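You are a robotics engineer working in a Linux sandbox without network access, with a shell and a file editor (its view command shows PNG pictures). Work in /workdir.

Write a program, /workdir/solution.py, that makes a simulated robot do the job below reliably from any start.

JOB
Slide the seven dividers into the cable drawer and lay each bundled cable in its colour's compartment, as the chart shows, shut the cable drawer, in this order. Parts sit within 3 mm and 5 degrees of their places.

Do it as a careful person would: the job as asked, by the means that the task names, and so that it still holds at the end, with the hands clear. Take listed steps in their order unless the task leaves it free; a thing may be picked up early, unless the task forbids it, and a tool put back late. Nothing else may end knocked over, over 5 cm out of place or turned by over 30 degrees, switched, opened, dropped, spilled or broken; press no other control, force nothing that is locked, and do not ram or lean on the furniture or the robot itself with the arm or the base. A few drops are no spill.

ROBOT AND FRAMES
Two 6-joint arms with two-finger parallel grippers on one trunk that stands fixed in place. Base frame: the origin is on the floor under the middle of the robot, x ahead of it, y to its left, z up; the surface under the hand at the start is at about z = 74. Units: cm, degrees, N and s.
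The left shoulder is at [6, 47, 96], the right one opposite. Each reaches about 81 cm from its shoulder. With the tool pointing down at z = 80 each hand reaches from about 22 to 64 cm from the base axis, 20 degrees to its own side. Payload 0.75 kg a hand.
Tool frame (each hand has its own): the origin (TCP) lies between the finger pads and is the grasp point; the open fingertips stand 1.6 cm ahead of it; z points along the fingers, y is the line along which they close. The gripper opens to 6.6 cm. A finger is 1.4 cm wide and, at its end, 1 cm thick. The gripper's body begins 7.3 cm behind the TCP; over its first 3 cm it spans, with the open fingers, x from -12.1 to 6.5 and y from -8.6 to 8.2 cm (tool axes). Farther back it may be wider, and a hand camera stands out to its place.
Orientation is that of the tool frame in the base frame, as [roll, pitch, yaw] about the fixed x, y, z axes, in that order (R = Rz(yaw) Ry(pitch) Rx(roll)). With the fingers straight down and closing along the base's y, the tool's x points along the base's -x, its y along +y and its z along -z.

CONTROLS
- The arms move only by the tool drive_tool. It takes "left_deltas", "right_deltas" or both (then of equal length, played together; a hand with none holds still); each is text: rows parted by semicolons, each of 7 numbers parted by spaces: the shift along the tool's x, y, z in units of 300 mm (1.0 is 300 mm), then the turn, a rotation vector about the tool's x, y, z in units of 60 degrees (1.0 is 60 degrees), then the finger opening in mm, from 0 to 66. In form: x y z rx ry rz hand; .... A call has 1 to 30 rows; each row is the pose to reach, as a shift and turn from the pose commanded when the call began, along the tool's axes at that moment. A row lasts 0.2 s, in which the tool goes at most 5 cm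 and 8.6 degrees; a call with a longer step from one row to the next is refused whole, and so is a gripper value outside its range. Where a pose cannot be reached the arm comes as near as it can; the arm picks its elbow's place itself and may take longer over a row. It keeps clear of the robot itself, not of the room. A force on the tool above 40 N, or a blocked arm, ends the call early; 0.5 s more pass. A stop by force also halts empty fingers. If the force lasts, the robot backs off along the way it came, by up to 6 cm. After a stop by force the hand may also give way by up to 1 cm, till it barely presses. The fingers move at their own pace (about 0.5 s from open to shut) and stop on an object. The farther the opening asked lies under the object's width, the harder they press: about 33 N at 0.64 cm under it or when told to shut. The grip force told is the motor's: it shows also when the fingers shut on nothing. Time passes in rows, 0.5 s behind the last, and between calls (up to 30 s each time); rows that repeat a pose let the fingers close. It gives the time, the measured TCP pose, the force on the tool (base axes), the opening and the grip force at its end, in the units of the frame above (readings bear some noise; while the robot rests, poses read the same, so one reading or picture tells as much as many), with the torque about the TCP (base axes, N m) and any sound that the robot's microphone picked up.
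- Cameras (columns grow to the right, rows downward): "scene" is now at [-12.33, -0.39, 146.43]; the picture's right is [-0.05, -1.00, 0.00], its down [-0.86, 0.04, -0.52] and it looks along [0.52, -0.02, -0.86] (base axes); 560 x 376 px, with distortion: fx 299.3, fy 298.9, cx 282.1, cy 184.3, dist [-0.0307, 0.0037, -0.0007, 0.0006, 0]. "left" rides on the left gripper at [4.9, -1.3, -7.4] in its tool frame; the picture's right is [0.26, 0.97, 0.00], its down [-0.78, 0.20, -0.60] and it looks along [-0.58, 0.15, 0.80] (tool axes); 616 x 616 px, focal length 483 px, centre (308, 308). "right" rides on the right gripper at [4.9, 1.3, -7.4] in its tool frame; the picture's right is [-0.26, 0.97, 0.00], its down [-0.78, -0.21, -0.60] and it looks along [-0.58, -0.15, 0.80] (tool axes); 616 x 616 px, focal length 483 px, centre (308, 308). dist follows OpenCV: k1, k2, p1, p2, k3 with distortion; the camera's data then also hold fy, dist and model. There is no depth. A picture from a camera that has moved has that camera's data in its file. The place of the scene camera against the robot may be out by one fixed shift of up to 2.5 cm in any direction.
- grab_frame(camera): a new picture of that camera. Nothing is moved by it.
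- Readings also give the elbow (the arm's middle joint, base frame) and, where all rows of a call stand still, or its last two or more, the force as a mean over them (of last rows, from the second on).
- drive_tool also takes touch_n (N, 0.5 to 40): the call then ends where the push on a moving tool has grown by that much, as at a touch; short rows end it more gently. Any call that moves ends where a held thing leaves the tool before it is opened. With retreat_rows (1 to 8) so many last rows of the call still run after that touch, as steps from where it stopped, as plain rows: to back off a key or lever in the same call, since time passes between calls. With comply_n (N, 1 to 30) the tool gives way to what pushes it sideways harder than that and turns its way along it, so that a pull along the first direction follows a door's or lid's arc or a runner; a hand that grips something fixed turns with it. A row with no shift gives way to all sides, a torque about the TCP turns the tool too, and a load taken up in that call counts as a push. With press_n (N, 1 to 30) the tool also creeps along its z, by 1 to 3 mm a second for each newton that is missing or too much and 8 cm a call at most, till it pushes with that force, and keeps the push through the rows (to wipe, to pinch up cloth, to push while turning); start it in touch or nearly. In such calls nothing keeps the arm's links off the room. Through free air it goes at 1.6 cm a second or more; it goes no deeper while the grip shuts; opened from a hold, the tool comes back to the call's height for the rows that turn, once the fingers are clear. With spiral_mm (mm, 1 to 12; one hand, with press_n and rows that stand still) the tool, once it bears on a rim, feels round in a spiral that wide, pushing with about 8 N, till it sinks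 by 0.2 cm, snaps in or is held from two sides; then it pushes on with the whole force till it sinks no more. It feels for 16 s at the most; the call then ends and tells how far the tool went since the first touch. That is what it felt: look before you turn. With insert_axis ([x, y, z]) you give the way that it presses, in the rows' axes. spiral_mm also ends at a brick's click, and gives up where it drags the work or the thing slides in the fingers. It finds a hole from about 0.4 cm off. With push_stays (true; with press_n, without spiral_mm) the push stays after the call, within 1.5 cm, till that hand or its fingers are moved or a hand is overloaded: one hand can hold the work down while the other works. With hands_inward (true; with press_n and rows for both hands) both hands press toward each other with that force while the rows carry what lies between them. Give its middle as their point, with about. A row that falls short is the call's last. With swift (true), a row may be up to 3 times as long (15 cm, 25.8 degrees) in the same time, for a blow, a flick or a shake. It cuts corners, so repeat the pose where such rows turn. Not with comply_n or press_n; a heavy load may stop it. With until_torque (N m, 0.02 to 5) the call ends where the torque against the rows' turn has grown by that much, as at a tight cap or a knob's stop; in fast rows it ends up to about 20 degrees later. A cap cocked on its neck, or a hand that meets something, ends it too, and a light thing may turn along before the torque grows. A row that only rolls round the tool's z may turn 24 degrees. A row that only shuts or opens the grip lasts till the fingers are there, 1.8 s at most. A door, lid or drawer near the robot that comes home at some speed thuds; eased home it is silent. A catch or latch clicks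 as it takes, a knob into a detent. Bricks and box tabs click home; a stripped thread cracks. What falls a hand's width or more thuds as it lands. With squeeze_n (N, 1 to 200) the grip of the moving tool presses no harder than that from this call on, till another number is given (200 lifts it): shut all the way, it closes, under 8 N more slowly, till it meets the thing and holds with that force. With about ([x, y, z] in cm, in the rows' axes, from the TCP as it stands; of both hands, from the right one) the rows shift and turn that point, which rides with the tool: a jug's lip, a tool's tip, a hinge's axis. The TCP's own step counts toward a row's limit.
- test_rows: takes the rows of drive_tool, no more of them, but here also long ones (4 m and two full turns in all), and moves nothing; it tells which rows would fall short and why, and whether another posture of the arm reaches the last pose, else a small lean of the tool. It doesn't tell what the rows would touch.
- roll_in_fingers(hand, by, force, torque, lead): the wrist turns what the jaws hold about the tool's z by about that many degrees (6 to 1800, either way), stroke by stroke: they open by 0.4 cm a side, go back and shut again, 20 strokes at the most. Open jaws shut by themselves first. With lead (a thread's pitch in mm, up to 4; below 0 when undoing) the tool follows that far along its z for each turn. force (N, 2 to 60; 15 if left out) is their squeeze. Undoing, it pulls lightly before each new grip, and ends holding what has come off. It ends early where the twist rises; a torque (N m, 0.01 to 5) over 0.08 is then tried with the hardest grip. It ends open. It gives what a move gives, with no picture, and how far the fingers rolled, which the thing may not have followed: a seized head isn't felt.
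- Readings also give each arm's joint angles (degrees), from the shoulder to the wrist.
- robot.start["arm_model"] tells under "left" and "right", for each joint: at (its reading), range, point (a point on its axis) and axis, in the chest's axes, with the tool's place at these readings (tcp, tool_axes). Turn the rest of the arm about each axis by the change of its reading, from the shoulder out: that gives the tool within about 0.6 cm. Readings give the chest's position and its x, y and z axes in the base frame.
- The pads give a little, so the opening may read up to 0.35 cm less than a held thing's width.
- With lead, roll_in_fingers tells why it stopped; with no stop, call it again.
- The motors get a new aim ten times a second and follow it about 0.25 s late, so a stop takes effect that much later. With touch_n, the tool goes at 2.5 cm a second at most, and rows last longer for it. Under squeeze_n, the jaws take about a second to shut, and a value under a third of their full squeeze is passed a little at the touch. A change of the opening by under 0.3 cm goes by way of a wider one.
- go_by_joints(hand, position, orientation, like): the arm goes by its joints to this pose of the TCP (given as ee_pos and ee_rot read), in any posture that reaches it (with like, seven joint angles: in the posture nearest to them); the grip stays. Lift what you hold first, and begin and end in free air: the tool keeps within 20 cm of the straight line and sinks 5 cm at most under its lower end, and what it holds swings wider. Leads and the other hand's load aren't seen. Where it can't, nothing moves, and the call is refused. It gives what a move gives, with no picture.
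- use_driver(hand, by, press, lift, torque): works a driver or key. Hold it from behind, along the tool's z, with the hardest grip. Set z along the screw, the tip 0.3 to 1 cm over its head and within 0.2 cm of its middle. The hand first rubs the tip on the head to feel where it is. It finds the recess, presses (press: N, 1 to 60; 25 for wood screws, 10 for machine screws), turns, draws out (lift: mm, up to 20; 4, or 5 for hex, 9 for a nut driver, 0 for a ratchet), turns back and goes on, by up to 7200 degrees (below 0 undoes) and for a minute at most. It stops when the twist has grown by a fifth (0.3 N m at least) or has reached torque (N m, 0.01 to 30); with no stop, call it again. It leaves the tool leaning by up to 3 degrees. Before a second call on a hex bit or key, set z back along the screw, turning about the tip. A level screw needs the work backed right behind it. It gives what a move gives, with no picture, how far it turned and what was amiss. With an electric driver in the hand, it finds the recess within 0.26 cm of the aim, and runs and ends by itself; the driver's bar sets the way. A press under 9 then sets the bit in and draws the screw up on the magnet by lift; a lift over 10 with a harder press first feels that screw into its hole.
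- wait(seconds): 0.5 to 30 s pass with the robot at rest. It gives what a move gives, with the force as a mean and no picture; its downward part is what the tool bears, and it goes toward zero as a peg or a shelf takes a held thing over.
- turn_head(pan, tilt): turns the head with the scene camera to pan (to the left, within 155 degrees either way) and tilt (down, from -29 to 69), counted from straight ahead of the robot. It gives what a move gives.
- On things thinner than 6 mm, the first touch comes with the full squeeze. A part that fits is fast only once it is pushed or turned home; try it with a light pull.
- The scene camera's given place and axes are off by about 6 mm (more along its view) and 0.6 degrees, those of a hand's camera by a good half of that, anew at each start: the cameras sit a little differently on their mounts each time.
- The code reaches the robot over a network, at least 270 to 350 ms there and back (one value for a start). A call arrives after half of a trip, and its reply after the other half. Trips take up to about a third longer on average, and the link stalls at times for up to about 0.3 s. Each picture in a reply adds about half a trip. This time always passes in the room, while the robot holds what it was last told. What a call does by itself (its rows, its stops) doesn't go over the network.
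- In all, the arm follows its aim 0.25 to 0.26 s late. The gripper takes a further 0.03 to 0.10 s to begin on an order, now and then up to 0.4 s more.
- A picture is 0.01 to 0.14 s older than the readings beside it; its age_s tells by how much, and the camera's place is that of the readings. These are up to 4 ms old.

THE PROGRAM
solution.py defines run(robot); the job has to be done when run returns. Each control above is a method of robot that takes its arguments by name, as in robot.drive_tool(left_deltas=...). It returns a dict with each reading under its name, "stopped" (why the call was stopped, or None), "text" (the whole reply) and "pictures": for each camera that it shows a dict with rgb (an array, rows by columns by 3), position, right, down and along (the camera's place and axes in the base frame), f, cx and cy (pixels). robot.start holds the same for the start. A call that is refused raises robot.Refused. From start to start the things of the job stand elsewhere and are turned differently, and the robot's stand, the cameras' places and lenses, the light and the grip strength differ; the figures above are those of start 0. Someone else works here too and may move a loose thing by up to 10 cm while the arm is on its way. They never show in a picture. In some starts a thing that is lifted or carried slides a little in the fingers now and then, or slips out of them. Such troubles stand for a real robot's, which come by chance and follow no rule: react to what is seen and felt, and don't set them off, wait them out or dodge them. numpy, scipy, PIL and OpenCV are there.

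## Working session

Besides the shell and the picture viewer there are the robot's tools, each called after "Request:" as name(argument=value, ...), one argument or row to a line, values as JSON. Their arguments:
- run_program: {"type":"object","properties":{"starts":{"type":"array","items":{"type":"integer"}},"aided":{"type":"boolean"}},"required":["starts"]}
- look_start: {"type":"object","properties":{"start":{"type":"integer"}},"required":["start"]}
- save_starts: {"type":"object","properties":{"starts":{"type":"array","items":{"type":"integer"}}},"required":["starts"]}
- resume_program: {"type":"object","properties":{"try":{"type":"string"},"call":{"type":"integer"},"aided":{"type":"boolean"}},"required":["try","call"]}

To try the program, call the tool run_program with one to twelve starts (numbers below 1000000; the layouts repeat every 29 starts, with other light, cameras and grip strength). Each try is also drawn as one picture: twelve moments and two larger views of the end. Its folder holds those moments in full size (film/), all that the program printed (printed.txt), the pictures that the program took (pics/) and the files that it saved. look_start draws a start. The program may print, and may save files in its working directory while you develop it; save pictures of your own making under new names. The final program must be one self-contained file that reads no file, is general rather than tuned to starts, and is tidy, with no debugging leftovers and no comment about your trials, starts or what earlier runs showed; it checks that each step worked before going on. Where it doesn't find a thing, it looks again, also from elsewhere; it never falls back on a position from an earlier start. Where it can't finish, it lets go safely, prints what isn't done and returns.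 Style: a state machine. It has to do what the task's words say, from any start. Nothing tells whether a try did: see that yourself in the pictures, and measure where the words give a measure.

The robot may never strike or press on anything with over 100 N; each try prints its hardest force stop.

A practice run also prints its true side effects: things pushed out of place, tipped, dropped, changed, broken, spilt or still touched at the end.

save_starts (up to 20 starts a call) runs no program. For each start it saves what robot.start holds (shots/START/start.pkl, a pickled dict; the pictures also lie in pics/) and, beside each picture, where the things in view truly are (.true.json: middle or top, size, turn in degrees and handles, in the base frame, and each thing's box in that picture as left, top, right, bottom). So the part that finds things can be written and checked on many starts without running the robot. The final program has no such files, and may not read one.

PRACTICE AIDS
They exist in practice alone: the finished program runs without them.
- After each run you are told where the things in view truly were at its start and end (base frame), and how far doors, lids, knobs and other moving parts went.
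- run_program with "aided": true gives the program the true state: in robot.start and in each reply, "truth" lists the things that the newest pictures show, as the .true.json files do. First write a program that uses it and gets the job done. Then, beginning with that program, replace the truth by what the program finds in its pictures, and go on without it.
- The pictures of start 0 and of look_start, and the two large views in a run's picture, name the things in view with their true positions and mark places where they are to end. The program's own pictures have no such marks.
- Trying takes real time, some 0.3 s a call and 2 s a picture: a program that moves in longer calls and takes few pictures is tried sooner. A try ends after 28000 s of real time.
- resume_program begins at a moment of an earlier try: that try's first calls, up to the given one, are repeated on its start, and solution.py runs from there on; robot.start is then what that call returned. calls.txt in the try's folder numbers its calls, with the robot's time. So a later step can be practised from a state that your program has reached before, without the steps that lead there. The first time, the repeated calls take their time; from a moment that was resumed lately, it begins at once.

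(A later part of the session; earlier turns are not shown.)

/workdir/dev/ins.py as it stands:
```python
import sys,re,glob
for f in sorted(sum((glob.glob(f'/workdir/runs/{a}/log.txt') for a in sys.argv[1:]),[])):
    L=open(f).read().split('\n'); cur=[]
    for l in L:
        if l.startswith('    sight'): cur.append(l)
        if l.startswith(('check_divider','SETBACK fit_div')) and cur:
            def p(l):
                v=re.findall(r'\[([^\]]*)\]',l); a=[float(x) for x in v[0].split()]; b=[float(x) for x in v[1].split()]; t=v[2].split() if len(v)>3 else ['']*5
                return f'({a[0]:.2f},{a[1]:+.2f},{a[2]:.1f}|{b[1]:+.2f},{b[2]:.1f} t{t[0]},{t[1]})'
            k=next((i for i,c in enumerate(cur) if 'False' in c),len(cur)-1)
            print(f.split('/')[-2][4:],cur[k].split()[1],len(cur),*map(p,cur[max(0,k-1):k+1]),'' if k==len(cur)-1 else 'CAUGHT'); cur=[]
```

Request:
run_program(
  starts=[1,2,3,4,5,6,7,17],
  aided=true,
)

```text
start 1: the program ran to its end; ended at 302 s after 164 calls; force stops 0; side effects: divider is still touched; picture: runs/020_start1/film.png
truly, at the start (base frame, cm): divider middle [40.6, -40.8, 76.6], turned -114.0 degrees; divider middle [39.4, -43.6, 76.6], turned -114.0 degrees; divider middle [38.1, -46.4, 76.6], turned -114.0 degrees; divider middle [36.9, -49.3, 76.6], turned -114.0 degrees; divider middle [35.6, -52.1, 76.6], turned -114.0 degrees; divider middle [34.4, -54.9, 76.6], turned -114.0 degrees; divider middle [33.1, -57.8, 76.6], turned -114.0 degrees; bundled cable middle [31.6, -6.9, 75.1], turned -160.0 degrees; bundled cable middle [34.1, -33.4, 75.1], turned 179.0 degrees; bundled cable middle [39.0, 34.7, 75.1], turned -146.0 degrees; bundled cable middle [28.8, -16.8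, 75.1], turned -90.0 degrees; bundled cable middle [43.7, -5.5, 75.1], turned -101.0 degrees; bundled cable middle [34.8, 21.2, 75.1], turned -93.0 degrees; bundled cable middle [37.7, -15.0, 75.1], turned -173.0 degrees; bundled cable middle [27.4, 7.4, 75.1], turned 71.0 degrees; cable drawer middle [53.4, -16.5, 77.1], slid to 17.0 (shut 0.0, open 17.0)
truly, at the end (base frame, cm): divider middle [55.2, 1.5, 77.8], turned -90.0 degrees; divider middle [24.5, -43.9, 101.6], turned -90.0 degrees; divider middle [38.0, -46.7, 76.6], turned -114.0 degrees; divider middle [36.8, -49.6, 76.6], turned -114.0 degrees; divider middle [35.5, -52.4, 76.6], turned -114.0 degrees; divider middle [34.2, -55.2, 76.6], turned -114.0 degrees; divider middle [33.0, -58.1, 76.6], turned -114.0 degrees; bundled cable middle [31.6, -6.9, 75.1], turned -160.0 degrees; bundled cable middle [34.1, -33.4, 75.1], turned 179.0 degrees; bundled cable middle [39.0, 34.7, 75.1], turned -146.0 degrees; bundled cable middle [28.8, -16.8, 75.1], turned -90.0 degrees; bundled cable middle [43.7, -5.5, 75.1], turned -101.0 degrees; bundled cable middle [34.8, 21.2, 75.1], turned -93.0 degrees; bundled cable middle [37.7, -15.0, 75.1], turned -173.0 degrees; bundled cable middle [27.4, 7.4, 75.1], turned 71.0 degrees; cable drawer middle [53.4, -16.5, 77.1], slid to 17.0 (shut 0.0, open 17.0)
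truly, parts that move: cable drawer slides from 0 (shut) to 170 (open) mm: 170 at the start, 170 to 170 on the way, 170 at the end
fit_divider: the divider does not enter its groove
fit_divider: the divider cannot be made out in the fingers
hand_over: the hands cannot meet
hand_over: the hands cannot meet
hand_over: the hands cannot meet
hand_over: the hands cannot meet
hand_over: neither hand gets a grip that suits a groove
hand_over: the hands cannot meet
hand_over: the hands cannot meet
hand_over: the hands cannot meet
Not done: the divider of groove 2, the divider of groove 3, the divider of groove 4, the divider of groove 5, the divider of groove 6, the divider of groove 7, the white cable, the grey cable, the black cable, the blue cable, the green cable, the yellow cable, the pink cable, the red cable, shutting the drawer

start 2: the program ran to its end; ended at 301 s after 158 calls; force stops 0; side effects: divider is still touched; picture: runs/020_start2/film.png
truly, at the start (base frame, cm): divider middle [36.4, -31.4, 76.6], turned -82.0 degrees; divider middle [36.8, -34.5, 76.6], turned -82.0 degrees; divider middle [37.3, -37.5, 76.6], turned -82.0 degrees; divider middle [37.8, -40.6, 76.6], turned -82.0 degrees; divider middle [38.2, -43.7, 76.6], turned -82.0 degrees; divider middle [38.7, -46.7, 76.6], turned -82.0 degrees; divider middle [39.1, -49.8, 76.6], turned -82.0 degrees; bundled cable middle [38.7, -5.6, 75.1], turned -167.0 degrees; bundled cable middle [38.6, -21.6, 75.1], turned -17.0 degrees; bundled cable middle [38.3, 29.7, 75.1], turned 7.0 degrees; bundled cable middle [35.4, -11.5, 75.1], turned -177.0 degrees; bundled cable middle [40.2, 5.5, 75.1], turned -21.0 degrees; bundled cable middle [29.2, 12.8, 75.1],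 turned 82.0 degrees; bundled cable middle [39.7, 18.7, 75.1], turned -58.0 degrees; bundled cable middle [45.2, 40.2, 75.1], turned 158.0 degrees; cable drawer middle [53.4, -6.5, 77.1], slid to 17.0 (shut 0.0, open 17.0)
truly, at the end (base frame, cm): divider middle [20.8, -46.5, 101.6], turned -90.0 degrees; divider middle [36.8, -34.6, 76.6], turned -82.0 degrees; divider middle [37.3, -37.6, 76.6], turned -82.0 degrees; divider middle [37.8, -40.7, 76.6], turned -82.0 degrees; divider middle [38.2, -43.8, 76.6], turned -82.0 degrees; divider middle [38.7, -46.8, 76.6], turned -81.0 degrees; divider middle [39.1, -49.9, 76.6], turned -81.0 degrees; bundled cable middle [38.7, -5.6, 75.1], turned -167.0 degrees; bundled cable middle [38.6, -21.6, 75.1], turned -17.0 degrees; bundled cable middle [38.3, 29.7, 75.1], turned 7.0 degrees; bundled cable middle [35.4, -11.5, 75.1], turned -177.0 degrees; bundled cable middle [40.2, 5.5, 75.1], turned -21.0 degrees; bundled cable middle [29.2, 12.8, 75.1], turned 82.0 degrees; bundled cable middle [39.7, 18.7, 75.1], turned -58.0 degrees; bundled cable middle [45.2, 40.2, 75.1], turned 158.0 degrees; cable drawer middle [53.4, -6.5, 77.1], slid to 17.0 (shut 0.0, open 17.0)
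truly, parts that move: cable drawer slides from 0 (shut) to 170 (open) mm: 170 at the start, 170 to 170 on the way, 170 at the end
fit_divider: the divider does not enter its groove
fit_divider: the divider cannot be made out in the fingers
hand_over: the left arm cannot get there
hand_over: the left arm cannot get there
hand_over: the left arm cannot get there
hand_over: the left arm cannot get there
hand_over: neither hand gets a grip that suits a groove
hand_over: the left arm cannot get there
hand_over: the left arm cannot get there
hand_over: the left arm cannot get there
Not done: the divider of groove 1, the divider of groove 2, the divider of groove 3, the divider of groove 4, the divider of groove 5, the divider of groove 6, the divider of groove 7, the white cable, the grey cable, the black cable, the blue cable, the green cable, the yellow cable, the pink cable, the red cable, shutting the drawer

start 3: the program ran to its end; ended at 560 s after 277 calls; force stops 0; side effects: divider is still touched; picture: runs/020_start3/film.png
truly, at the start (base frame, cm): divider middle [38.2, -16.9, 76.6], turned -81.0 degrees; divider middle [38.6, -19.9, 76.6], turned -81.0 degrees; divider middle [39.1, -23.0, 76.6], turned -81.0 degrees; divider middle [39.6, -26.1, 76.6], turned -81.0 degrees; divider middle [40.0, -29.1, 76.6], turned -81.0 degrees; divider middle [40.5, -32.2, 76.6], turned -81.0 degrees; divider middle [41.0, -35.3, 76.6], turned -81.0 degrees; bundled cable middle [40.1, 3.8, 75.1], turned -90.0 degrees; bundled cable middle [43.0, -10.2, 75.1], turned -2.0 degrees; bundled cable middle [40.2, 54.4, 75.1], turned -166.0 degrees; bundled cable middle [30.7, -5.8, 75.1], turned -84.0 degrees; bundled cable middle [46.2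, 17.8, 75.1], turned 0.0 degrees; bundled cable middle [38.9, 40.3, 75.1], turned -14.0 degrees; bundled cable middle [33.8, 16.6, 75.1], turned 176.0 degrees; bundled cable middle [43.3, 30.2, 75.1], turned -36.0 degrees; cable drawer middle [58.4, 8.5, 77.1], slid to 17.0 (shut 0.0, open 17.0)
truly, at the end (base frame, cm): 
truly, parts that move: cable drawer slides from 0 (shut) to 170 (open) mm: 170 at the start, 169.4 to 170 on the way, 170 at the end
fit_divider: the divider does not enter its groove
fit_divider: the divider cannot be made out in the fingers
hand_over: the hands cannot meet
hand_over: the hands cannot meet
hand_over: the hands cannot meet
hand_over: neither hand gets a grip that suits a groove
hand_over: the hands cannot meet
hand_over: the hands cannot meet
hand_over: the hands cannot meet
hand_over: the hands cannot meet
Not done: the divider of groove 3, the divider of groove 4, the divider of groove 5, the white cable, the grey cable, the black cable, the blue cable, the green cable, the yellow cable, the pink cable, the red cable, shutting the drawer

start 4: the program ran to its end; ended at 294 s after 143 calls; force stops 0; side effects: divider is still touched; picture: runs/020_start4/film.png
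truly, at the start (base frame, cm): divider middle [36.8, -29.1, 76.6], turned -83.0 degrees; divider middle [37.2, -32.2, 76.6], turned -83.0 degrees; divider middle [37.6, -35.2, 76.6], turned -83.0 degrees; divider middle [37.9, -38.3, 76.6], turned -83.0 degrees; divider middle [38.3, -41.4, 76.6], turned -83.0 degrees; divider middle [38.7, -44.5, 76.6], turned -83.0 degrees; divider middle [39.1, -47.5, 76.6], turned -83.0 degrees; bundled cable middle [44.4, -12.8, 75.1], turned 176.0 degrees; bundled cable middle [49.3, -25.7, 75.1], turned 94.0 degrees; bundled cable middle [45.3, 37.5, 75.1], turned -130.0 degrees; bundled cable middle [36.5, -21.9, 75.1], turned 172.0 degrees; bundled cable middle [38.4, 12.3, 75.1], turned 44.0 degrees; bundled cable middle [35.3, 24.1, 75.1], turned -1.0 degrees; bundled cable middle [38.8, -4.4, 75.1], turned -163.0 degrees; bundled cable middle [49.5, 7.6, 75.1], turned 91.0 degrees; cable drawer middle [58.4, -11.5, 77.1], slid to 17.0 (shut 0.0, open 17.0)
truly, at the end (base frame, cm): divider middle [60.2, -5.5, 77.8], turned -90.0 degrees; divider middle [24.7, -43.0, 101.6], turned -90.0 degrees; divider middle [37.6, -35.2, 76.6], turned -83.0 degrees; divider middle [37.9, -38.3, 76.6], turned -83.0 degrees; divider middle [38.3, -41.4, 76.6], turned -83.0 degrees; divider middle [38.7, -44.4, 76.6], turned -83.0 degrees; divider middle [39.1, -47.5, 76.6], turned -83.0 degrees; bundled cable middle [44.4, -12.8, 75.1], turned 176.0 degrees; bundled cable middle [49.3, -25.7, 75.1], turned 94.0 degrees; bundled cable middle [45.3, 37.5, 75.1], turned -130.0 degrees; bundled cable middle [36.5, -21.9, 75.1], turned 172.0 degrees; bundled cable middle [38.4, 12.3, 75.1], turned 44.0 degrees; bundled cable middle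 [35.3, 24.1, 75.1], turned -1.0 degrees; bundled cable middle [38.8, -4.4, 75.1], turned -163.0 degrees; bundled cable middle [49.5, 7.6, 75.1], turned 91.0 degrees; cable drawer middle [58.4, -11.5, 77.1], slid to 17.0 (shut 0.0, open 17.0)
truly, parts that move: cable drawer slides from 0 (shut) to 170 (open) mm: 170 at the start, 170 to 170 on the way, 170 at the end
fit_divider: the divider does not enter its groove
fit_divider: the divider cannot be made out in the fingers
hand_over: the hands cannot meet
hand_over: the hands cannot meet
hand_over: the hands cannot meet
hand_over: the hands cannot meet
hand_over: neither hand gets a grip that suits a groove
hand_over: the hands cannot meet
hand_over: the hands cannot meet
hand_over: the hands cannot meet
Not done: the divider of groove 1, the divider of groove 2, the divider of groove 4, the divider of groove 5, the divider of groove 6, the divider of groove 7, the white cable, the grey cable, the black cable, the blue cable, the green cable, the yellow cable, the pink cable, the red cable, shutting the drawer

start 5: the program ran to its end; ended at 467 s after 243 calls; force stops 0; side effects: divider is still touched; picture: runs/020_start5/film.png
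truly, at the start (base frame, cm): divider middle [41.2, -15.8, 76.6], turned -103.0 degrees; divider middle [40.5, -18.9, 76.6], turned -103.0 degrees; divider middle [39.8, -21.9, 76.6], turned -103.0 degrees; divider middle [39.1, -24.9, 76.6], turned -103.0 degrees; divider middle [38.5, -27.9, 76.6], turned -103.0 degrees; divider middle [37.8, -31.0, 76.6], turned -103.0 degrees; divider middle [37.1, -34.0, 76.6], turned -103.0 degrees; bundled cable middle [46.1, 7.8, 75.1], turned 8.0 degrees; bundled cable middle [36.7, -6.5, 75.1], turned -162.0 degrees; bundled cable middle [34.9, 39.3, 75.1], turned 136.0 degrees; bundled cable middle [34.9, 8.4, 75.1], turned 109.0 degrees; bundled cable middle [41.3, 22.8, 75.1], turned 3.0 degrees; bundled cable middle [49.3, 44.4, 75.1], turned 14.0 degrees; bundled cable middle [45.6, 15.4, 75.1], turned -169.0 degrees; bundled cable middle [43.0, 29.1, 75.1], turned -15.0 degrees; cable drawer middle [58.4, 8.5, 77.1], slid to 17.0 (shut 0.0, open 17.0)
truly, at the end (base frame, cm): divider middle [60.2, -3.5, 77.8], turned -90.0 degrees; divider middle [60.1, -9.5, 77.8], turned -90.0 degrees; divider middle [60.2, 26.5, 77.8], turned 90.0 degrees; divider middle [23.5, 46.2, 101.2], turned 91.0 degrees; divider middle [38.3, -28.1, 76.6], turned -102.0 degrees; divider middle [37.7, -31.1, 76.6], turned -102.0 degrees; divider middle [37.0, -34.2, 76.6], turned -102.0 degrees; bundled cable middle [46.1, 7.8, 75.1], turned 8.0 degrees; bundled cable middle [36.7, -6.5, 75.1], turned -162.0 degrees; bundled cable middle [34.9, 39.3, 75.1], turned 136.0 degrees; bundled cable middle [34.9, 8.4, 75.1], turned 109.0 degrees; bundled cable middle [41.3, 22.8, 75.1], turned 3.0 degrees; bundled cable middle [49.3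, 44.4, 75.1], turned 14.0 degrees; bundled cable middle [45.6, 15.4, 75.1], turned -169.0 degrees; bundled cable middle [43.0, 29.1, 75.1], turned -15.0 degrees; cable drawer middle [58.4, 8.5, 77.1], slid to 17.0 (shut 0.0, open 17.0)
truly, parts that move: cable drawer slides from 0 (shut) to 170 (open) mm: 170 at the start, 170 to 170 on the way, 170 at the end
fit_divider: the divider does not enter its groove
fit_divider: the divider cannot be made out in the fingers
hand_over: the left arm cannot get there
hand_over: the left arm cannot get there
hand_over: the left arm cannot get there
hand_over: neither hand gets a grip that suits a groove
hand_over: the left arm cannot get there
hand_over: the left arm cannot get there
hand_over: the left arm cannot get there
hand_over: the left arm cannot get there
Not done: the divider of groove 2, the divider of groove 3, the divider of groove 4, the divider of groove 5, the white cable, the grey cable, the black cable, the blue cable, the green cable, the yellow cable, the pink cable, the red cable, shutting the drawer

start 6: the program ran to its end; ended at 413 s after 218 calls; force stops 1, the hardest at 40 N; side effects: divider is still touched; picture: runs/020_start6/film.png
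truly, at the start (base frame, cm): divider middle [38.3, -15.4, 76.6], turned -82.0 degrees; divider middle [38.7, -18.5, 76.6], turned -82.0 degrees; divider middle [39.1, -21.6, 76.6], turned -82.0 degrees; divider middle [39.5, -24.7, 76.6], turned -82.0 degrees; divider middle [39.9, -27.7, 76.6], turned -82.0 degrees; divider middle [40.3, -30.8, 76.6], turned -82.0 degrees; divider middle [40.8, -33.9, 76.6], turned -82.0 degrees; bundled cable middle [34.0, 19.4, 75.1], turned -154.0 degrees; bundled cable middle [38.8, -7.5, 75.1], turned 24.0 degrees; bundled cable middle [46.4, 42.0, 75.1], turned 85.0 degrees; bundled cable middle [46.3, 7.9, 75.1], turned 163.0 degrees; bundled cable middle [33.4, 51.0, 75.1], turned 111.0 degrees; bundled cable middle [35.4, 36.7, 75.1], turned 149.0 degrees; bundled cable middle [43.6, 18.7, 75.1], turned -97.0 degrees; bundled cable middle [49.5, 28.2, 75.1], turned -88.0 degrees; cable drawer middle [58.4, 8.5, 77.1], slid to 17.0 (shut 0.0, open 17.0)
truly, at the end (base frame, cm): 
truly, parts that move: cable drawer slides from 0 (shut) to 170 (open) mm: 170 at the start, 170 to 170 on the way, 170 at the end
fit_divider: the divider does not enter its groove
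fit_divider: the left arm was stopped
hand_over: the hands cannot meet
hand_over: the hands cannot meet
hand_over: the hands cannot meet
hand_over: neither hand gets a grip that suits a groove
hand_over: the hands cannot meet
hand_over: the hands cannot meet
hand_over: the hands cannot meet
hand_over: the hands cannot meet
Not done: the divider of groove 2, the divider of groove 3, the divider of groove 4, the divider of groove 5, the white cable, the grey cable, the black cable, the blue cable, the green cable, the yellow cable, the pink cable, the red cable, shutting the drawer

start 7: the program ran to its end; ended at 334 s after 175 calls; force stops 0; side effects: divider is still touched; picture: runs/020_start7/film.png
truly, at the start (base frame, cm): divider middle [34.9, -30.5, 76.6], turned -81.0 degrees; divider middle [35.5, -33.6, 76.6], turned -81.0 degrees; divider middle [36.0, -36.6, 76.6], turned -81.0 degrees; divider middle [36.5, -39.7, 76.6], turned -81.0 degrees; divider middle [37.0, -42.7, 76.6], turned -81.0 degrees; divider middle [37.5, -45.8, 76.6], turned -81.0 degrees; divider middle [38.0, -48.9, 76.6], turned -81.0 degrees; bundled cable middle [38.3, -1.2, 75.1], turned 35.0 degrees; bundled cable middle [31.9, -18.6, 75.1], turned -13.0 degrees; bundled cable middle [34.9, 36.0, 75.1], turned 158.0 degrees; bundled cable middle [43.2, -18.8, 75.1], turned -107.0 degrees; bundled cable middle [36.0, 11.8, 75.1], turned 29.0 degrees; bundled cable middle [34.8, 23.1, 75.1], turned 101.0 degrees; bundled cable middle [27.7, -5.4, 75.1], turned -100.0 degrees; bundled cable middle [54.3, 29.8, 75.1], turned 154.0 degrees; cable drawer middle [53.4, -6.5, 77.1], slid to 17.0 (shut 0.0, open 17.0)
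truly, at the end (base frame, cm): divider middle [55.1, -0.5, 77.8], turned -90.0 degrees; divider middle [55.2, -6.5, 77.8], turned -90.0 degrees; divider middle [24.9, -44.8, 102.3], turned -91.0 degrees; divider middle [36.5, -39.9, 76.6], turned -81.0 degrees; divider middle [37.0, -43.0, 76.6], turned -81.0 degrees; divider middle [37.5, -46.1, 76.6], turned -81.0 degrees; divider middle [38.0, -49.1, 76.6], turned -81.0 degrees; bundled cable middle [38.3, -1.2, 75.1], turned 35.0 degrees; bundled cable middle [31.9, -18.6, 75.1], turned -13.0 degrees; bundled cable middle [34.9, 36.0, 75.1], turned 158.0 degrees; bundled cable middle [43.2, -18.8, 75.1], turned -107.0 degrees; bundled cable middle [36.0, 11.8, 75.1], turned 29.0 degrees; bundled cable middle [34.8, 23.1, 75.1], turned 101.0 degrees; bundled cable middle [27.7, -5.4, 75.1], turned -100.0 degrees; bundled cable middle [54.3, 29.8, 75.1], turned 154.0 degrees; cable drawer middle [53.4, -6.5, 77.1], slid to 16.99 (shut 0.0, open 17.0)
truly, parts that move: cable drawer slides from 0 (shut) to 170 (open) mm: 170 at the start, 169.1 to 170 on the way, 169.9 at the end
fit_divider: the divider does not enter its groove
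fit_divider: the divider cannot be made out in the fingers
hand_over: the hands cannot meet
hand_over: the hands cannot meet
hand_over: the hands cannot meet
hand_over: the hands cannot meet
hand_over: neither hand gets a grip that suits a groove
hand_over: the hands cannot meet
hand_over: the hands cannot meet
hand_over: the hands cannot meet
Not done: the divider of groove 1, the divider of groove 2, the divider of groove 5, the divider of groove 6, the divider of groove 7, the white cable, the grey cable, the black cable, the blue cable, the green cable, the yellow cable, the pink cable, the red cable, shutting the drawer

start 17: the program ran to its end; ended at 308 s after 171 calls; force stops 0; side effects: divider is still touched; picture: runs/020_start17/film.png
truly, at the start (base frame, cm): divider middle [40.4, -32.1, 76.6], turned -116.0 degrees; divider middle [39.0, -34.9, 76.6], turned -116.0 degrees; divider middle [37.7, -37.7, 76.6], turned -116.0 degrees; divider middle [36.3, -40.5, 76.6], turned -116.0 degrees; divider middle [35.0, -43.3, 76.6], turned -116.0 degrees; divider middle [33.6, -46.0, 76.6], turned -116.0 degrees; divider middle [32.3, -48.8, 76.6], turned -116.0 degrees; bundled cable middle [40.5, -5.7, 75.1], turned -178.0 degrees; bundled cable middle [37.0, -20.6, 75.1], turned -150.0 degrees; bundled cable middle [32.6, 39.0, 75.1], turned -86.0 degrees; bundled cable middle [31.6, -11.3, 75.1], turned -10.0 degrees; bundled cable middle [38.1, 40.7, 75.1], turned 89.0 degrees; bundled cable middle [30.8, 10.1, 75.1], turned 114.0 degrees; bundled cable middle [31.8, 1.2, 75.1], turned 176.0 degrees; bundled cable middle [41.2, 10.1, 75.1], turned -56.0 degrees; cable drawer middle [53.4, -6.5, 77.1], slid to 17.0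 (shut 0.0, open 17.0)
truly, at the end (base frame, cm): divider middle [55.1, -0.5, 77.8], turned -90.0 degrees; divider middle [23.5, -44.9, 102.1], turned -90.0 degrees; divider middle [37.7, -37.6, 76.6], turned -116.0 degrees; divider middle [36.4, -40.4, 76.6], turned -116.0 degrees; divider middle [35.0, -43.2, 76.6], turned -116.0 degrees; divider middle [33.7, -45.9, 76.6], turned -116.0 degrees; divider middle [32.3, -48.7, 76.6], turned -116.0 degrees; bundled cable middle [40.5, -5.7, 75.1], turned -178.0 degrees; bundled cable middle [37.0, -20.6, 75.1], turned -150.0 degrees; bundled cable middle [32.6, 39.0, 75.1], turned -86.0 degrees; bundled cable middle [31.6, -11.3, 75.1], turned -10.0 degrees; bundled cable middle [38.1, 40.7, 75.1], turned 89.0 degrees; bundled cable middle [30.8, 10.1, 75.1], turned 114.0 degrees; bundled cable middle [31.8, 1.2, 75.1], turned 176.0 degrees; bundled cable middle [41.2, 10.1, 75.1], turned -56.0 degrees; cable drawer middle [53.4, -6.5, 77.1], slid to 17.0 (shut 0.0, open 17.0)
truly, parts that move: cable drawer slides from 0 (shut) to 170 (open) mm: 170 at the start, 170 to 170 on the way, 170 at the end
fit_divider: the divider does not enter its groove
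fit_divider: the divider cannot be made out in the fingers
hand_over: the right arm cannot get there
hand_over: the right arm cannot get there
hand_over: the right arm cannot get there
hand_over: the right arm cannot get there
hand_over: neither hand gets a grip that suits a groove
hand_over: the right arm cannot get there
hand_over: the right arm cannot get there
hand_over: the right arm cannot get there
Not done: the divider of groove 1, the divider of groove 2, the divider of groove 4, the divider of groove 5, the divider of groove 6, the divider of groove 7, the white cable, the grey cable, the black cable, the blue cable, the green cable, the yellow cable, the pink cable, the red cable, shutting the drawer
```

```bash
cd /workdir && wc -l src/*.py && python3 dev/ins.py '020*' | head -150
```

```text
   75 src/a_head.py
   46 src/b_kin.py
   80 src/c_shapes.py
   54 src/c_z_room.py
  146 src/d_vision.py
   84 src/e_drawer.py
   62 src/f_divider.py
  118 src/f_z_colour.py
   69 src/f_zz_scene.py
   50 src/f_zzz_stray.py
  280 src/g_arm.py
  204 src/h_dividers.py
   98 src/i_cables.py
  545 src/j_job.py
 1911 total
start1 67 14 (-7.38,-0.04,5.0|-0.08,5.0 t-0.1,0.) (-7.52,-0.14,3.2|-0.05,3.1 t-0.1,0.) 
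start1 133 26 (-7.45,-0.35,4.5|-0.39,4.4 t-0.1,-0.4) (-7.47,-0.33,4.6|-0.35,4.4 t-0.1,-0.4) 
start1 145 4 (-8.07,+0.42,8.6|+0.05,3.7 t0.4,0.1) (-7.30,+0.22,9.0|-0.36,0.2 t0.3,-0.2) 
start17 59 10 (-7.39,-0.10,4.9|-0.07,4.9 t0.,-0.1) (-7.45,+0.01,3.0|+0.02,2.9 t0.,-0.1) 
start17 127 26 (-7.37,-0.47,4.7|-0.66,4.5 t0.,-0.6) (-7.37,-0.31,4.6|-0.40,4.5 t0.,-0.4) 
start17 137 3 (-7.97,-0.34,6.0|-0.16,6.0 t-0.1,6.) (-9.97,-0.96,2.9|+1.08,7.2 t-0.1,6.) 
start2 89 26 (-7.39,-0.03,5.0|-0.02,5.0 t-0.1,0.) (-7.37,-0.08,3.2|-0.04,3.3 t-0.1,0.) 
start2 100 3 (-7.18,-0.09,7.1|-0.08,7.0 t0.2,0.) (-7.41,-0.15,5.3|-0.07,4.8 t0.3,-0.1) 
start3 51 7 (-7.50,-0.03,5.1|-0.12,4.9 t0.,-0.1) (-7.45,+0.05,3.0|+0.02,3.0 t0.,0.) 
start3 77 6 (-7.59,-0.07,4.8|-0.04,4.7 t0.,-0.1) (-7.58,+0.05,2.7|+0.02,2.7 t0.,0.) 
start3 116 6 (-7.40,-0.09,5.1|-0.10,5.2 t-0.1,0.) (-7.52,-0.05,2.8|-0.05,2.8 t0.,0.1) 
start3 165 10 (-7.42,+0.08,4.9|-0.05,4.9 t0.,0.2) (-7.38,-0.12,2.8|-0.17,2.8 t0.,0.) 
start3 245 26 (-7.48,+0.38,4.5|+0.44,4.4 t,) (-7.64,+0.24,4.5|+0.33,4.4 t,) 
start3 257 4 (-7.93,+0.30,4.4|+0.51,4.2 t,) (-5.65,+0.45,1.5|-0.80,6.1 t,) 
start4 45 4 (-7.48,+0.04,5.0|+0.07,4.9 t0.,0.1) (-7.50,+0.01,3.0|+0.03,3.0 t0.,0.1) 
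start4 111 26 (-7.47,-0.27,4.3|-0.35,4.2 t0.,-0.3) (-7.47,-0.37,4.5|-0.53,4.4 t-0.1,-0.5) 
start4 123 4 (-8.15,+0.17,6.6|+0.02,6.5 t0.,6.) (-12.36,+0.62,6.8|-0.86,2.4 t0.,6.) 
start5 49 5 (-7.56,-0.06,4.8|+0.02,4.6 t0.,-0.1) (-7.48,+0.04,2.7|+0.09,2.6 t0.,-0.1) 
start5 74 5 (-7.56,+0.11,5.0|+0.04,4.9 t0.,-0.1) (-7.50,+0.09,2.8|+0.14,2.7 t0.,0.) 
start5 118 8 (-7.45,-0.11,5.1|+0.00,5.0 t-0.1,0.1) (-7.49,-0.10,3.0|-0.00,2.9 t-0.1,0.1) 
start5 200 26 (-7.47,+0.30,4.4|+0.44,4.3 t0.,0.4) (-7.46,+0.30,4.4|+0.46,4.3 t0.,0.4) 
start5 210 3 (-8.03,-0.03,5.4|-0.17,5.6 t0.,6.) (-17.05,+0.42,3.3|+0.55,4.5 t0.,6.) 
start6 45 4 (-7.55,-0.00,5.1|-0.00,4.9 t0.,0.) (-7.44,+0.05,3.1|+0.10,3.0 t0.,0.) 
start6 68 4 (-7.57,+0.00,5.1|-0.09,4.9 t0.,-0.1) (-7.55,+0.05,2.7|+0.06,2.5 t0.,0.) 
start6 106 5 (-7.50,-0.08,5.1|-0.00,5.0 t0.,0.1) (-7.48,-0.06,2.9|-0.04,2.8 t0.,0.1) 
start6 189 26 (-7.47,+0.50,4.5|+0.54,4.3 t,) (-7.49,+0.33,4.5|+0.40,4.3 t,) 
start6 199 3 (-7.50,-0.50,7.0|-0.22,6.7 t,) (-6.66,-1.70,7.3|-1.10,7.5 t,) 
start7 52 6 (-7.48,-0.05,4.9|-0.06,4.8 t-0.1,-0.1) (-7.48,-0.04,2.8|-0.02,2.7 t-0.1,0.) 
start7 77 6 (-7.50,-0.06,4.6|+0.02,4.5 t0.,-0.1) (-7.49,-0.01,2.7|+0.00,2.6 t-0.1,-0.1) 
start7 104 26 (-7.68,+0.07,5.0|-0.06,5.0 t-0.1,-0.2) (-7.43,+0.25,2.9|-0.07,3.9 t0.1,-0.2) CAUGHT
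start7 155 3 (-7.08,-0.11,6.4|-0.08,6.3 t0.,6.) (-7.32,+0.27,4.3|-0.59,4.4 t0.4,-0.4) 
```

```bash
cd /workdir && cat src/h_dividers.py
```

```text
# ------------------------------------------------------------------ handling dividers

def face_grip(from_end, lean, depth):
    """A hand's pose on a divider's faces: over its top edge, leaning back over its near end."""
    return pose([from_end - DIVIDER[0] / 2, 0, DIVIDER[2] / 2 - depth], attitude(0, lean))


def cross_grip(along, lean):
    """A hand's pose across a divider that lies flat, with the fingertips just short of its long edges."""
    return pose(rotation=turn('x', -90)) @ pose([along, 0, 0.5], attitude(0, lean))


FITTING_GRIPS = (face_grip(5.0, 40, 1.2), face_grip(4.7, 45, 0.85), face_grip(5.6, 36, 1.2))
PLAIN_GRIPS = [face_grip(3.5, lean, 1.2) for lean in (28, 18, 38, 8)]
CROSS_GRIPS = [cross_grip(along, lean) for along in (-2, -3.5, 0, -5.3) for lean in (10, 0, 22, 34)]
DIVIDER_FEET = np.array([[-1, 0, -1], [1, 0, -1]]) * DIVIDER / 2
STAND_OFF = pose([0, 0, -2.3])
END_FOR_END = pose(rotation=turn('z', 180))
FLIPS = [np.eye(4)] + [pose(rotation=turn(axis, 180)) for axis in 'zxy']

WIDE_SEARCH = pose_grid(span(1.2, 0.3), span(1.2, 0.3), span(1.2, 0.3), [0], span(3, 3), span(3, 3))
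CLOSE_SEARCH = pose_grid([0], span(0.7, 0.05), span(0.2, 0.2), span(2, 2), [0], span(2, 1))
HELD_SEARCH = pose_grid(span(0.5, 0.1), [0], span(0.5, 0.1), span(1.5, 0.75), span(6, 1.5), [0])
SLIPPED_SEARCH = pose_grid(span(1.6, 0.2), [0], span(1.6, 0.2), span(1.5, 1.5), span(26, 2), [0])


def width_in(grip):
    """How wide a divider is between the fingers of this grip."""
    return DIVIDER[np.abs(grip[:3, 1]).argmax()]


def opening_for(grip):
    return width_in(grip) + 1.4


def in_groove(groove, x=0.0, z=0.0):
    """A divider's pose in the drawer's frame, with its far end a trifle low."""
    return pose([x, groove_y(groove), z + DIVIDER[2] / 2], turn('y', 0.6))


def fitting_posture(arm, drawer, groove, held):
    """The posture above a groove from which the arm can lower a divider, held so, into it; or None."""
    goals = [drawer @ in_groove(groove, x, z) @ inverse(held) for x, z in ((-1.2, 7.2), (0.2, 6.1), (0, 0))]
    return arm.posture_for(goals, -0.3, gap=DIVIDER[1], load=NOTHING, ignore=('dividers',))


def suits_fitting(held):
    """Whether a divider that is held so leaves the camera a good view of its groove."""
    off = to_vector(inverse(FITTING_GRIPS[0]) @ inverse(held))
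    along, _, up = inverse(held)[:3, 3] - FITTING_GRIPS[0][:3, 3]
    return abs(along) < 1.2 and -0.6 < up < 0.8 and np.linalg.norm(off[3:]) < 9


def taking_posture(arm, divider, grip, lift=5):
    """The posture from which the arm can look at a divider, take it with this grip and lift it; or None."""
    goals = [divider @ grip @ STAND_OFF, divider @ grip, shifted(divider @ grip, [0, 0, lift])]
    return arm.posture_for(goals, 0.2, gap=opening_for(grip), load=NOTHING)


def side_view(arm, divider):
    """A posture from which the hand's camera sees a divider's face: its left one, or the upper one if it is tilted."""
    side = -1 if divider[2, 1] < -0.2 else 1
    return arm.viewpoint(apply(divider, [-1, 0, 0]), [divider[:3, :3] @ attitude(-11 * arm.sign - side * swing, lean)
                                                       for lean in (30, 20, 10) for swing in (35, 25, 50, 65)])


def sight_divider(arm, guess, search, spread, hiding=()):
    picture = arm.look()
    for T, solids in hiding:
        picture.mask(T, solids)
    divider, fit = fit_divider(picture, guess, search, spread)
    log('  take', arm.robot.n, to_vector(inverse(guess) @ divider), fit.count, round(fit.share, 2), 'true', true_offset(arm, divider))  #dbg
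    if fit.count < 100 or fit.share < 0.5:
        raise Setback('no divider is where it was expected')
    return divider


def take_divider(arm, divider, grip, q, hiding=()):
    """From this posture, line up on a divider whose place is known fairly well, and close on it."""
    arm.travel(q, opening_for(grip))
    if width_in(grip) == DIVIDER[1]:
        divider = sight_divider(arm, divider, CLOSE_SEARCH, [0.05, 1, 0.1, 1, 0.2, 1.5], hiding)
        arm.move(divider @ grip @ STAND_OFF, divider @ grip, step=0.6)
        arm.settle(divider @ grip, 0.2, 2)
    else:
        arm.move(divider @ grip, step=0.6)
        arm.move(divider @ grip @ pose([0, 0, 1.3]), step=0.25, touching=True)
    log('   hand', to_vector(inverse(divider @ grip) @ arm.pose))  #dbg
    arm.grip(SHUT)
    log('   gap', arm.gap)  #dbg
    if not max(0.1, width_in(grip) - 0.6) < arm.gap < width_in(grip) + 0.3:
        raise Setback('the fingers missed the divider')
    in_plane = to_vector(inverse(arm.pose) @ divider @ grip) * [1, 0, 1, 0, 1, 0]
    arm.hold(from_vector(in_plane) @ inverse(grip), DIVIDER_BOX)


def see_held_divider(arm, picture, hiding=()):
    """Note where the divider now sits in the hand, as the picture shows it.  Returns whether it shows."""
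    held = arm.held
    picture.mask_fingers(arm.mount, arm.gap, (-arm.sign,) if arm.gap < 1 else (-1, 1))
    for T, solids in hiding:
        picture.mask(T, solids)
    for search, least in ((HELD_SEARCH, 0.6), (SLIPPED_SEARCH, 0.72)):
        divider, fit = fit_divider(picture, arm.pose @ held, search, [1, 0.05, 1, 1.5, 3, 0.4], inverse(held))
        log('     held', to_vector(inverse(arm.pose) @ divider @ inverse(held)), fit.count, round(fit.share, 2))  #dbg
        if fit.count > 60 and fit.share > least:
            arm.hold(inverse(arm.pose) @ divider, DIVIDER_BOX)
            return True
    return False


def handovers(giver, taker, grip, x):
    """Ways to pass the divider on, easiest first: (giver's pose, the divider's pose as the taker faces it)."""
    options = []
    for giving in (flip @ inverse(giver.held) for flip in FLIPS):
        between = Room()
        between.put('hand', giving, hand_solids(giver.gap + 1.5))
        room = between.clearance(apply(grip, hand_points(opening_for(grip))))
        for ahead, z, swing, roll, pitch in itertools.product((0, 4), (86, 90, 94), *[(0, 30, 60, 90)] * 2, (0, 20, -20)):
            place = pose([x + ahead, 0, z], turn('z', -taker.sign * swing) @ turn('y', pitch) @ turn('x', -taker.sign * roll))
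            if room > 0.5:
                cost = giver.strain(place @ giving) + taker.strain(place @ grip) + (z + ahead / 2) / 8 + 1 / room
                options.append((cost, place @ giving, place))
    return [option[1:] for option in sorted(options, key=lambda option: option[0]) if option[0] < np.inf]


class Insertion:
    """Steers a held divider into its groove by sight."""

    def __init__(self, arm, drawer, groove, filled):
        self.arm, self.drawer, self.groove, self.filled = arm, drawer, groove, filled
        self.sidesteps, self.clear, self.pull = [0, 0, 0.12, -0.12, 0.2, -0.2], 0.15, 0.25

    def goal(self, x, z):
        return self.drawer @ shifted(in_groove(self.groove, x, z), [0, self.sidesteps[0], 0]) @ inverse(self.arm.held)

    def sight(self, drawer_too):
        """Look afresh.  Returns the divider's near and far foot, measured from the middle of the groove."""
        arm, picture = self.arm, self.arm.look()
        drawer = track_drawer(picture, self.drawer, self.filled) if drawer_too else None
        self.drawer = self.drawer if drawer is None else drawer
        if not see_held_divider(arm, picture, [(self.drawer, [FRONT_PANEL])]):
            raise Setback('the divider cannot be made out in the fingers')
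        feet = apply(inverse(self.drawer) @ arm.pose @ arm.held, DIVIDER_FEET) - [0, groove_y(self.groove), 0]
        log('    sight', arm.robot.n, feet[0], feet[1], drawer_too and drawer is not None, 'true', true_divider(arm, self.groove), 'F', arm.force)  #dbg
        return feet

    def run(self):
        """Pass the front panel's top, draw the near end against the panel, line up, and go straight down."""
        state = self.above_panel
        for _ in range(26):
            state = state(self.sight(state != self.entering))
            if state is None:
                return
        raise Setback('the divider does not enter its groove')

    def lower(self, feet, x, top, bottom):
        """Correct the pose.  The joints overshoot when they reverse, so this goes on downward if there is room."""
        height = feet[:, 2].mean() - 0.12
        height = min(height, top) if height > bottom else top + 0.4 * (height < bottom - 0.3)
        self.arm.move(self.goal(x, height), step=0.5, touching=x < 0)

    def above_panel(self, feet):
        if abs(feet[0, 0] + DIVIDER[0] / 2 - self.clear - 0.1) < 0.25 and np.abs(feet[:, 1]).max() < 0.4 and feet[0, 2] < 7.2:
            self.arm.move(self.goal(self.clear, 5.0), self.goal(-self.pull, 4.8), step=0.4, touching=True)
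            return self.behind_panel
        self.lower(feet, self.clear, 6.5, 5.75)
        return self.above_panel

    def behind_panel(self, feet):
        if feet[0, 2] > PANEL_TOP - 0.1 and feet[0, 2] > feet[1, 2] + 0.45:
            self.clear = min(self.clear + 0.15, 0.45)
            self.arm.rise(1.2)
            return self.above_panel
        drawn = feet[1, 0] < HALF_INSIDE + 0.02
        if drawn and np.abs(feet[:, 1] - self.sidesteps[0]).max() < 0.12:
            self.arm.move(self.goal(-self.pull, 2.5), step=0.25, touching=True)
            return self.entering
        self.pull = min(self.pull + 0.15 * (not drawn), 0.7)
        self.lower(feet, -self.pull, 4.7, 4.2)
        return self.behind_panel

    def entering(self, feet):
        if feet[:, 2].max() < 3.2:
            self.arm.move(self.goal(-0.25, -0.15), step=0.4, touching=True)
            return None
        self.sidesteps = self.sidesteps[1:] + self.sidesteps[:1]
        self.pull = min(self.pull + 0.15 * (feet[1, 2] > feet[0, 2]), 0.7)
        self.arm.rise(4.4 - feet[:, 2].min())
        self.arm.move(self.goal(0, 4.8), step=0.4, touching=True)
        return self.behind_panel


def seat_of(picture, drawer, groove, filled):
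    """How high the near and the far foot of the divider in this groove stand; None if none shows there."""
    seat = pose([0, groove_y(groove), DIVIDER[2] / 2])
    solids = [solid - seat[:3, 3] for solid in drawer_shape()[1] + divider_solids(set(filled) - {groove})]
    search = pose_grid([0], span(0.1, 0.1), np.arange(-0.2, 2.5, 0.1), [0], span(4, 0.8), [0])
    divider, fit = fit_divider(picture, drawer @ seat, search, [0.1, 0.05, 2, 0.5, 4, 0.2], solids=solids)
    feet = apply(inverse(drawer) @ divider, DIVIDER_FEET)
    log('    seat', groove, feet[0], feet[1], fit.count, round(fit.share, 2))  #dbg
    return feet[:, 2] if fit.count > 80 and fit.share > 0.5 else None
```

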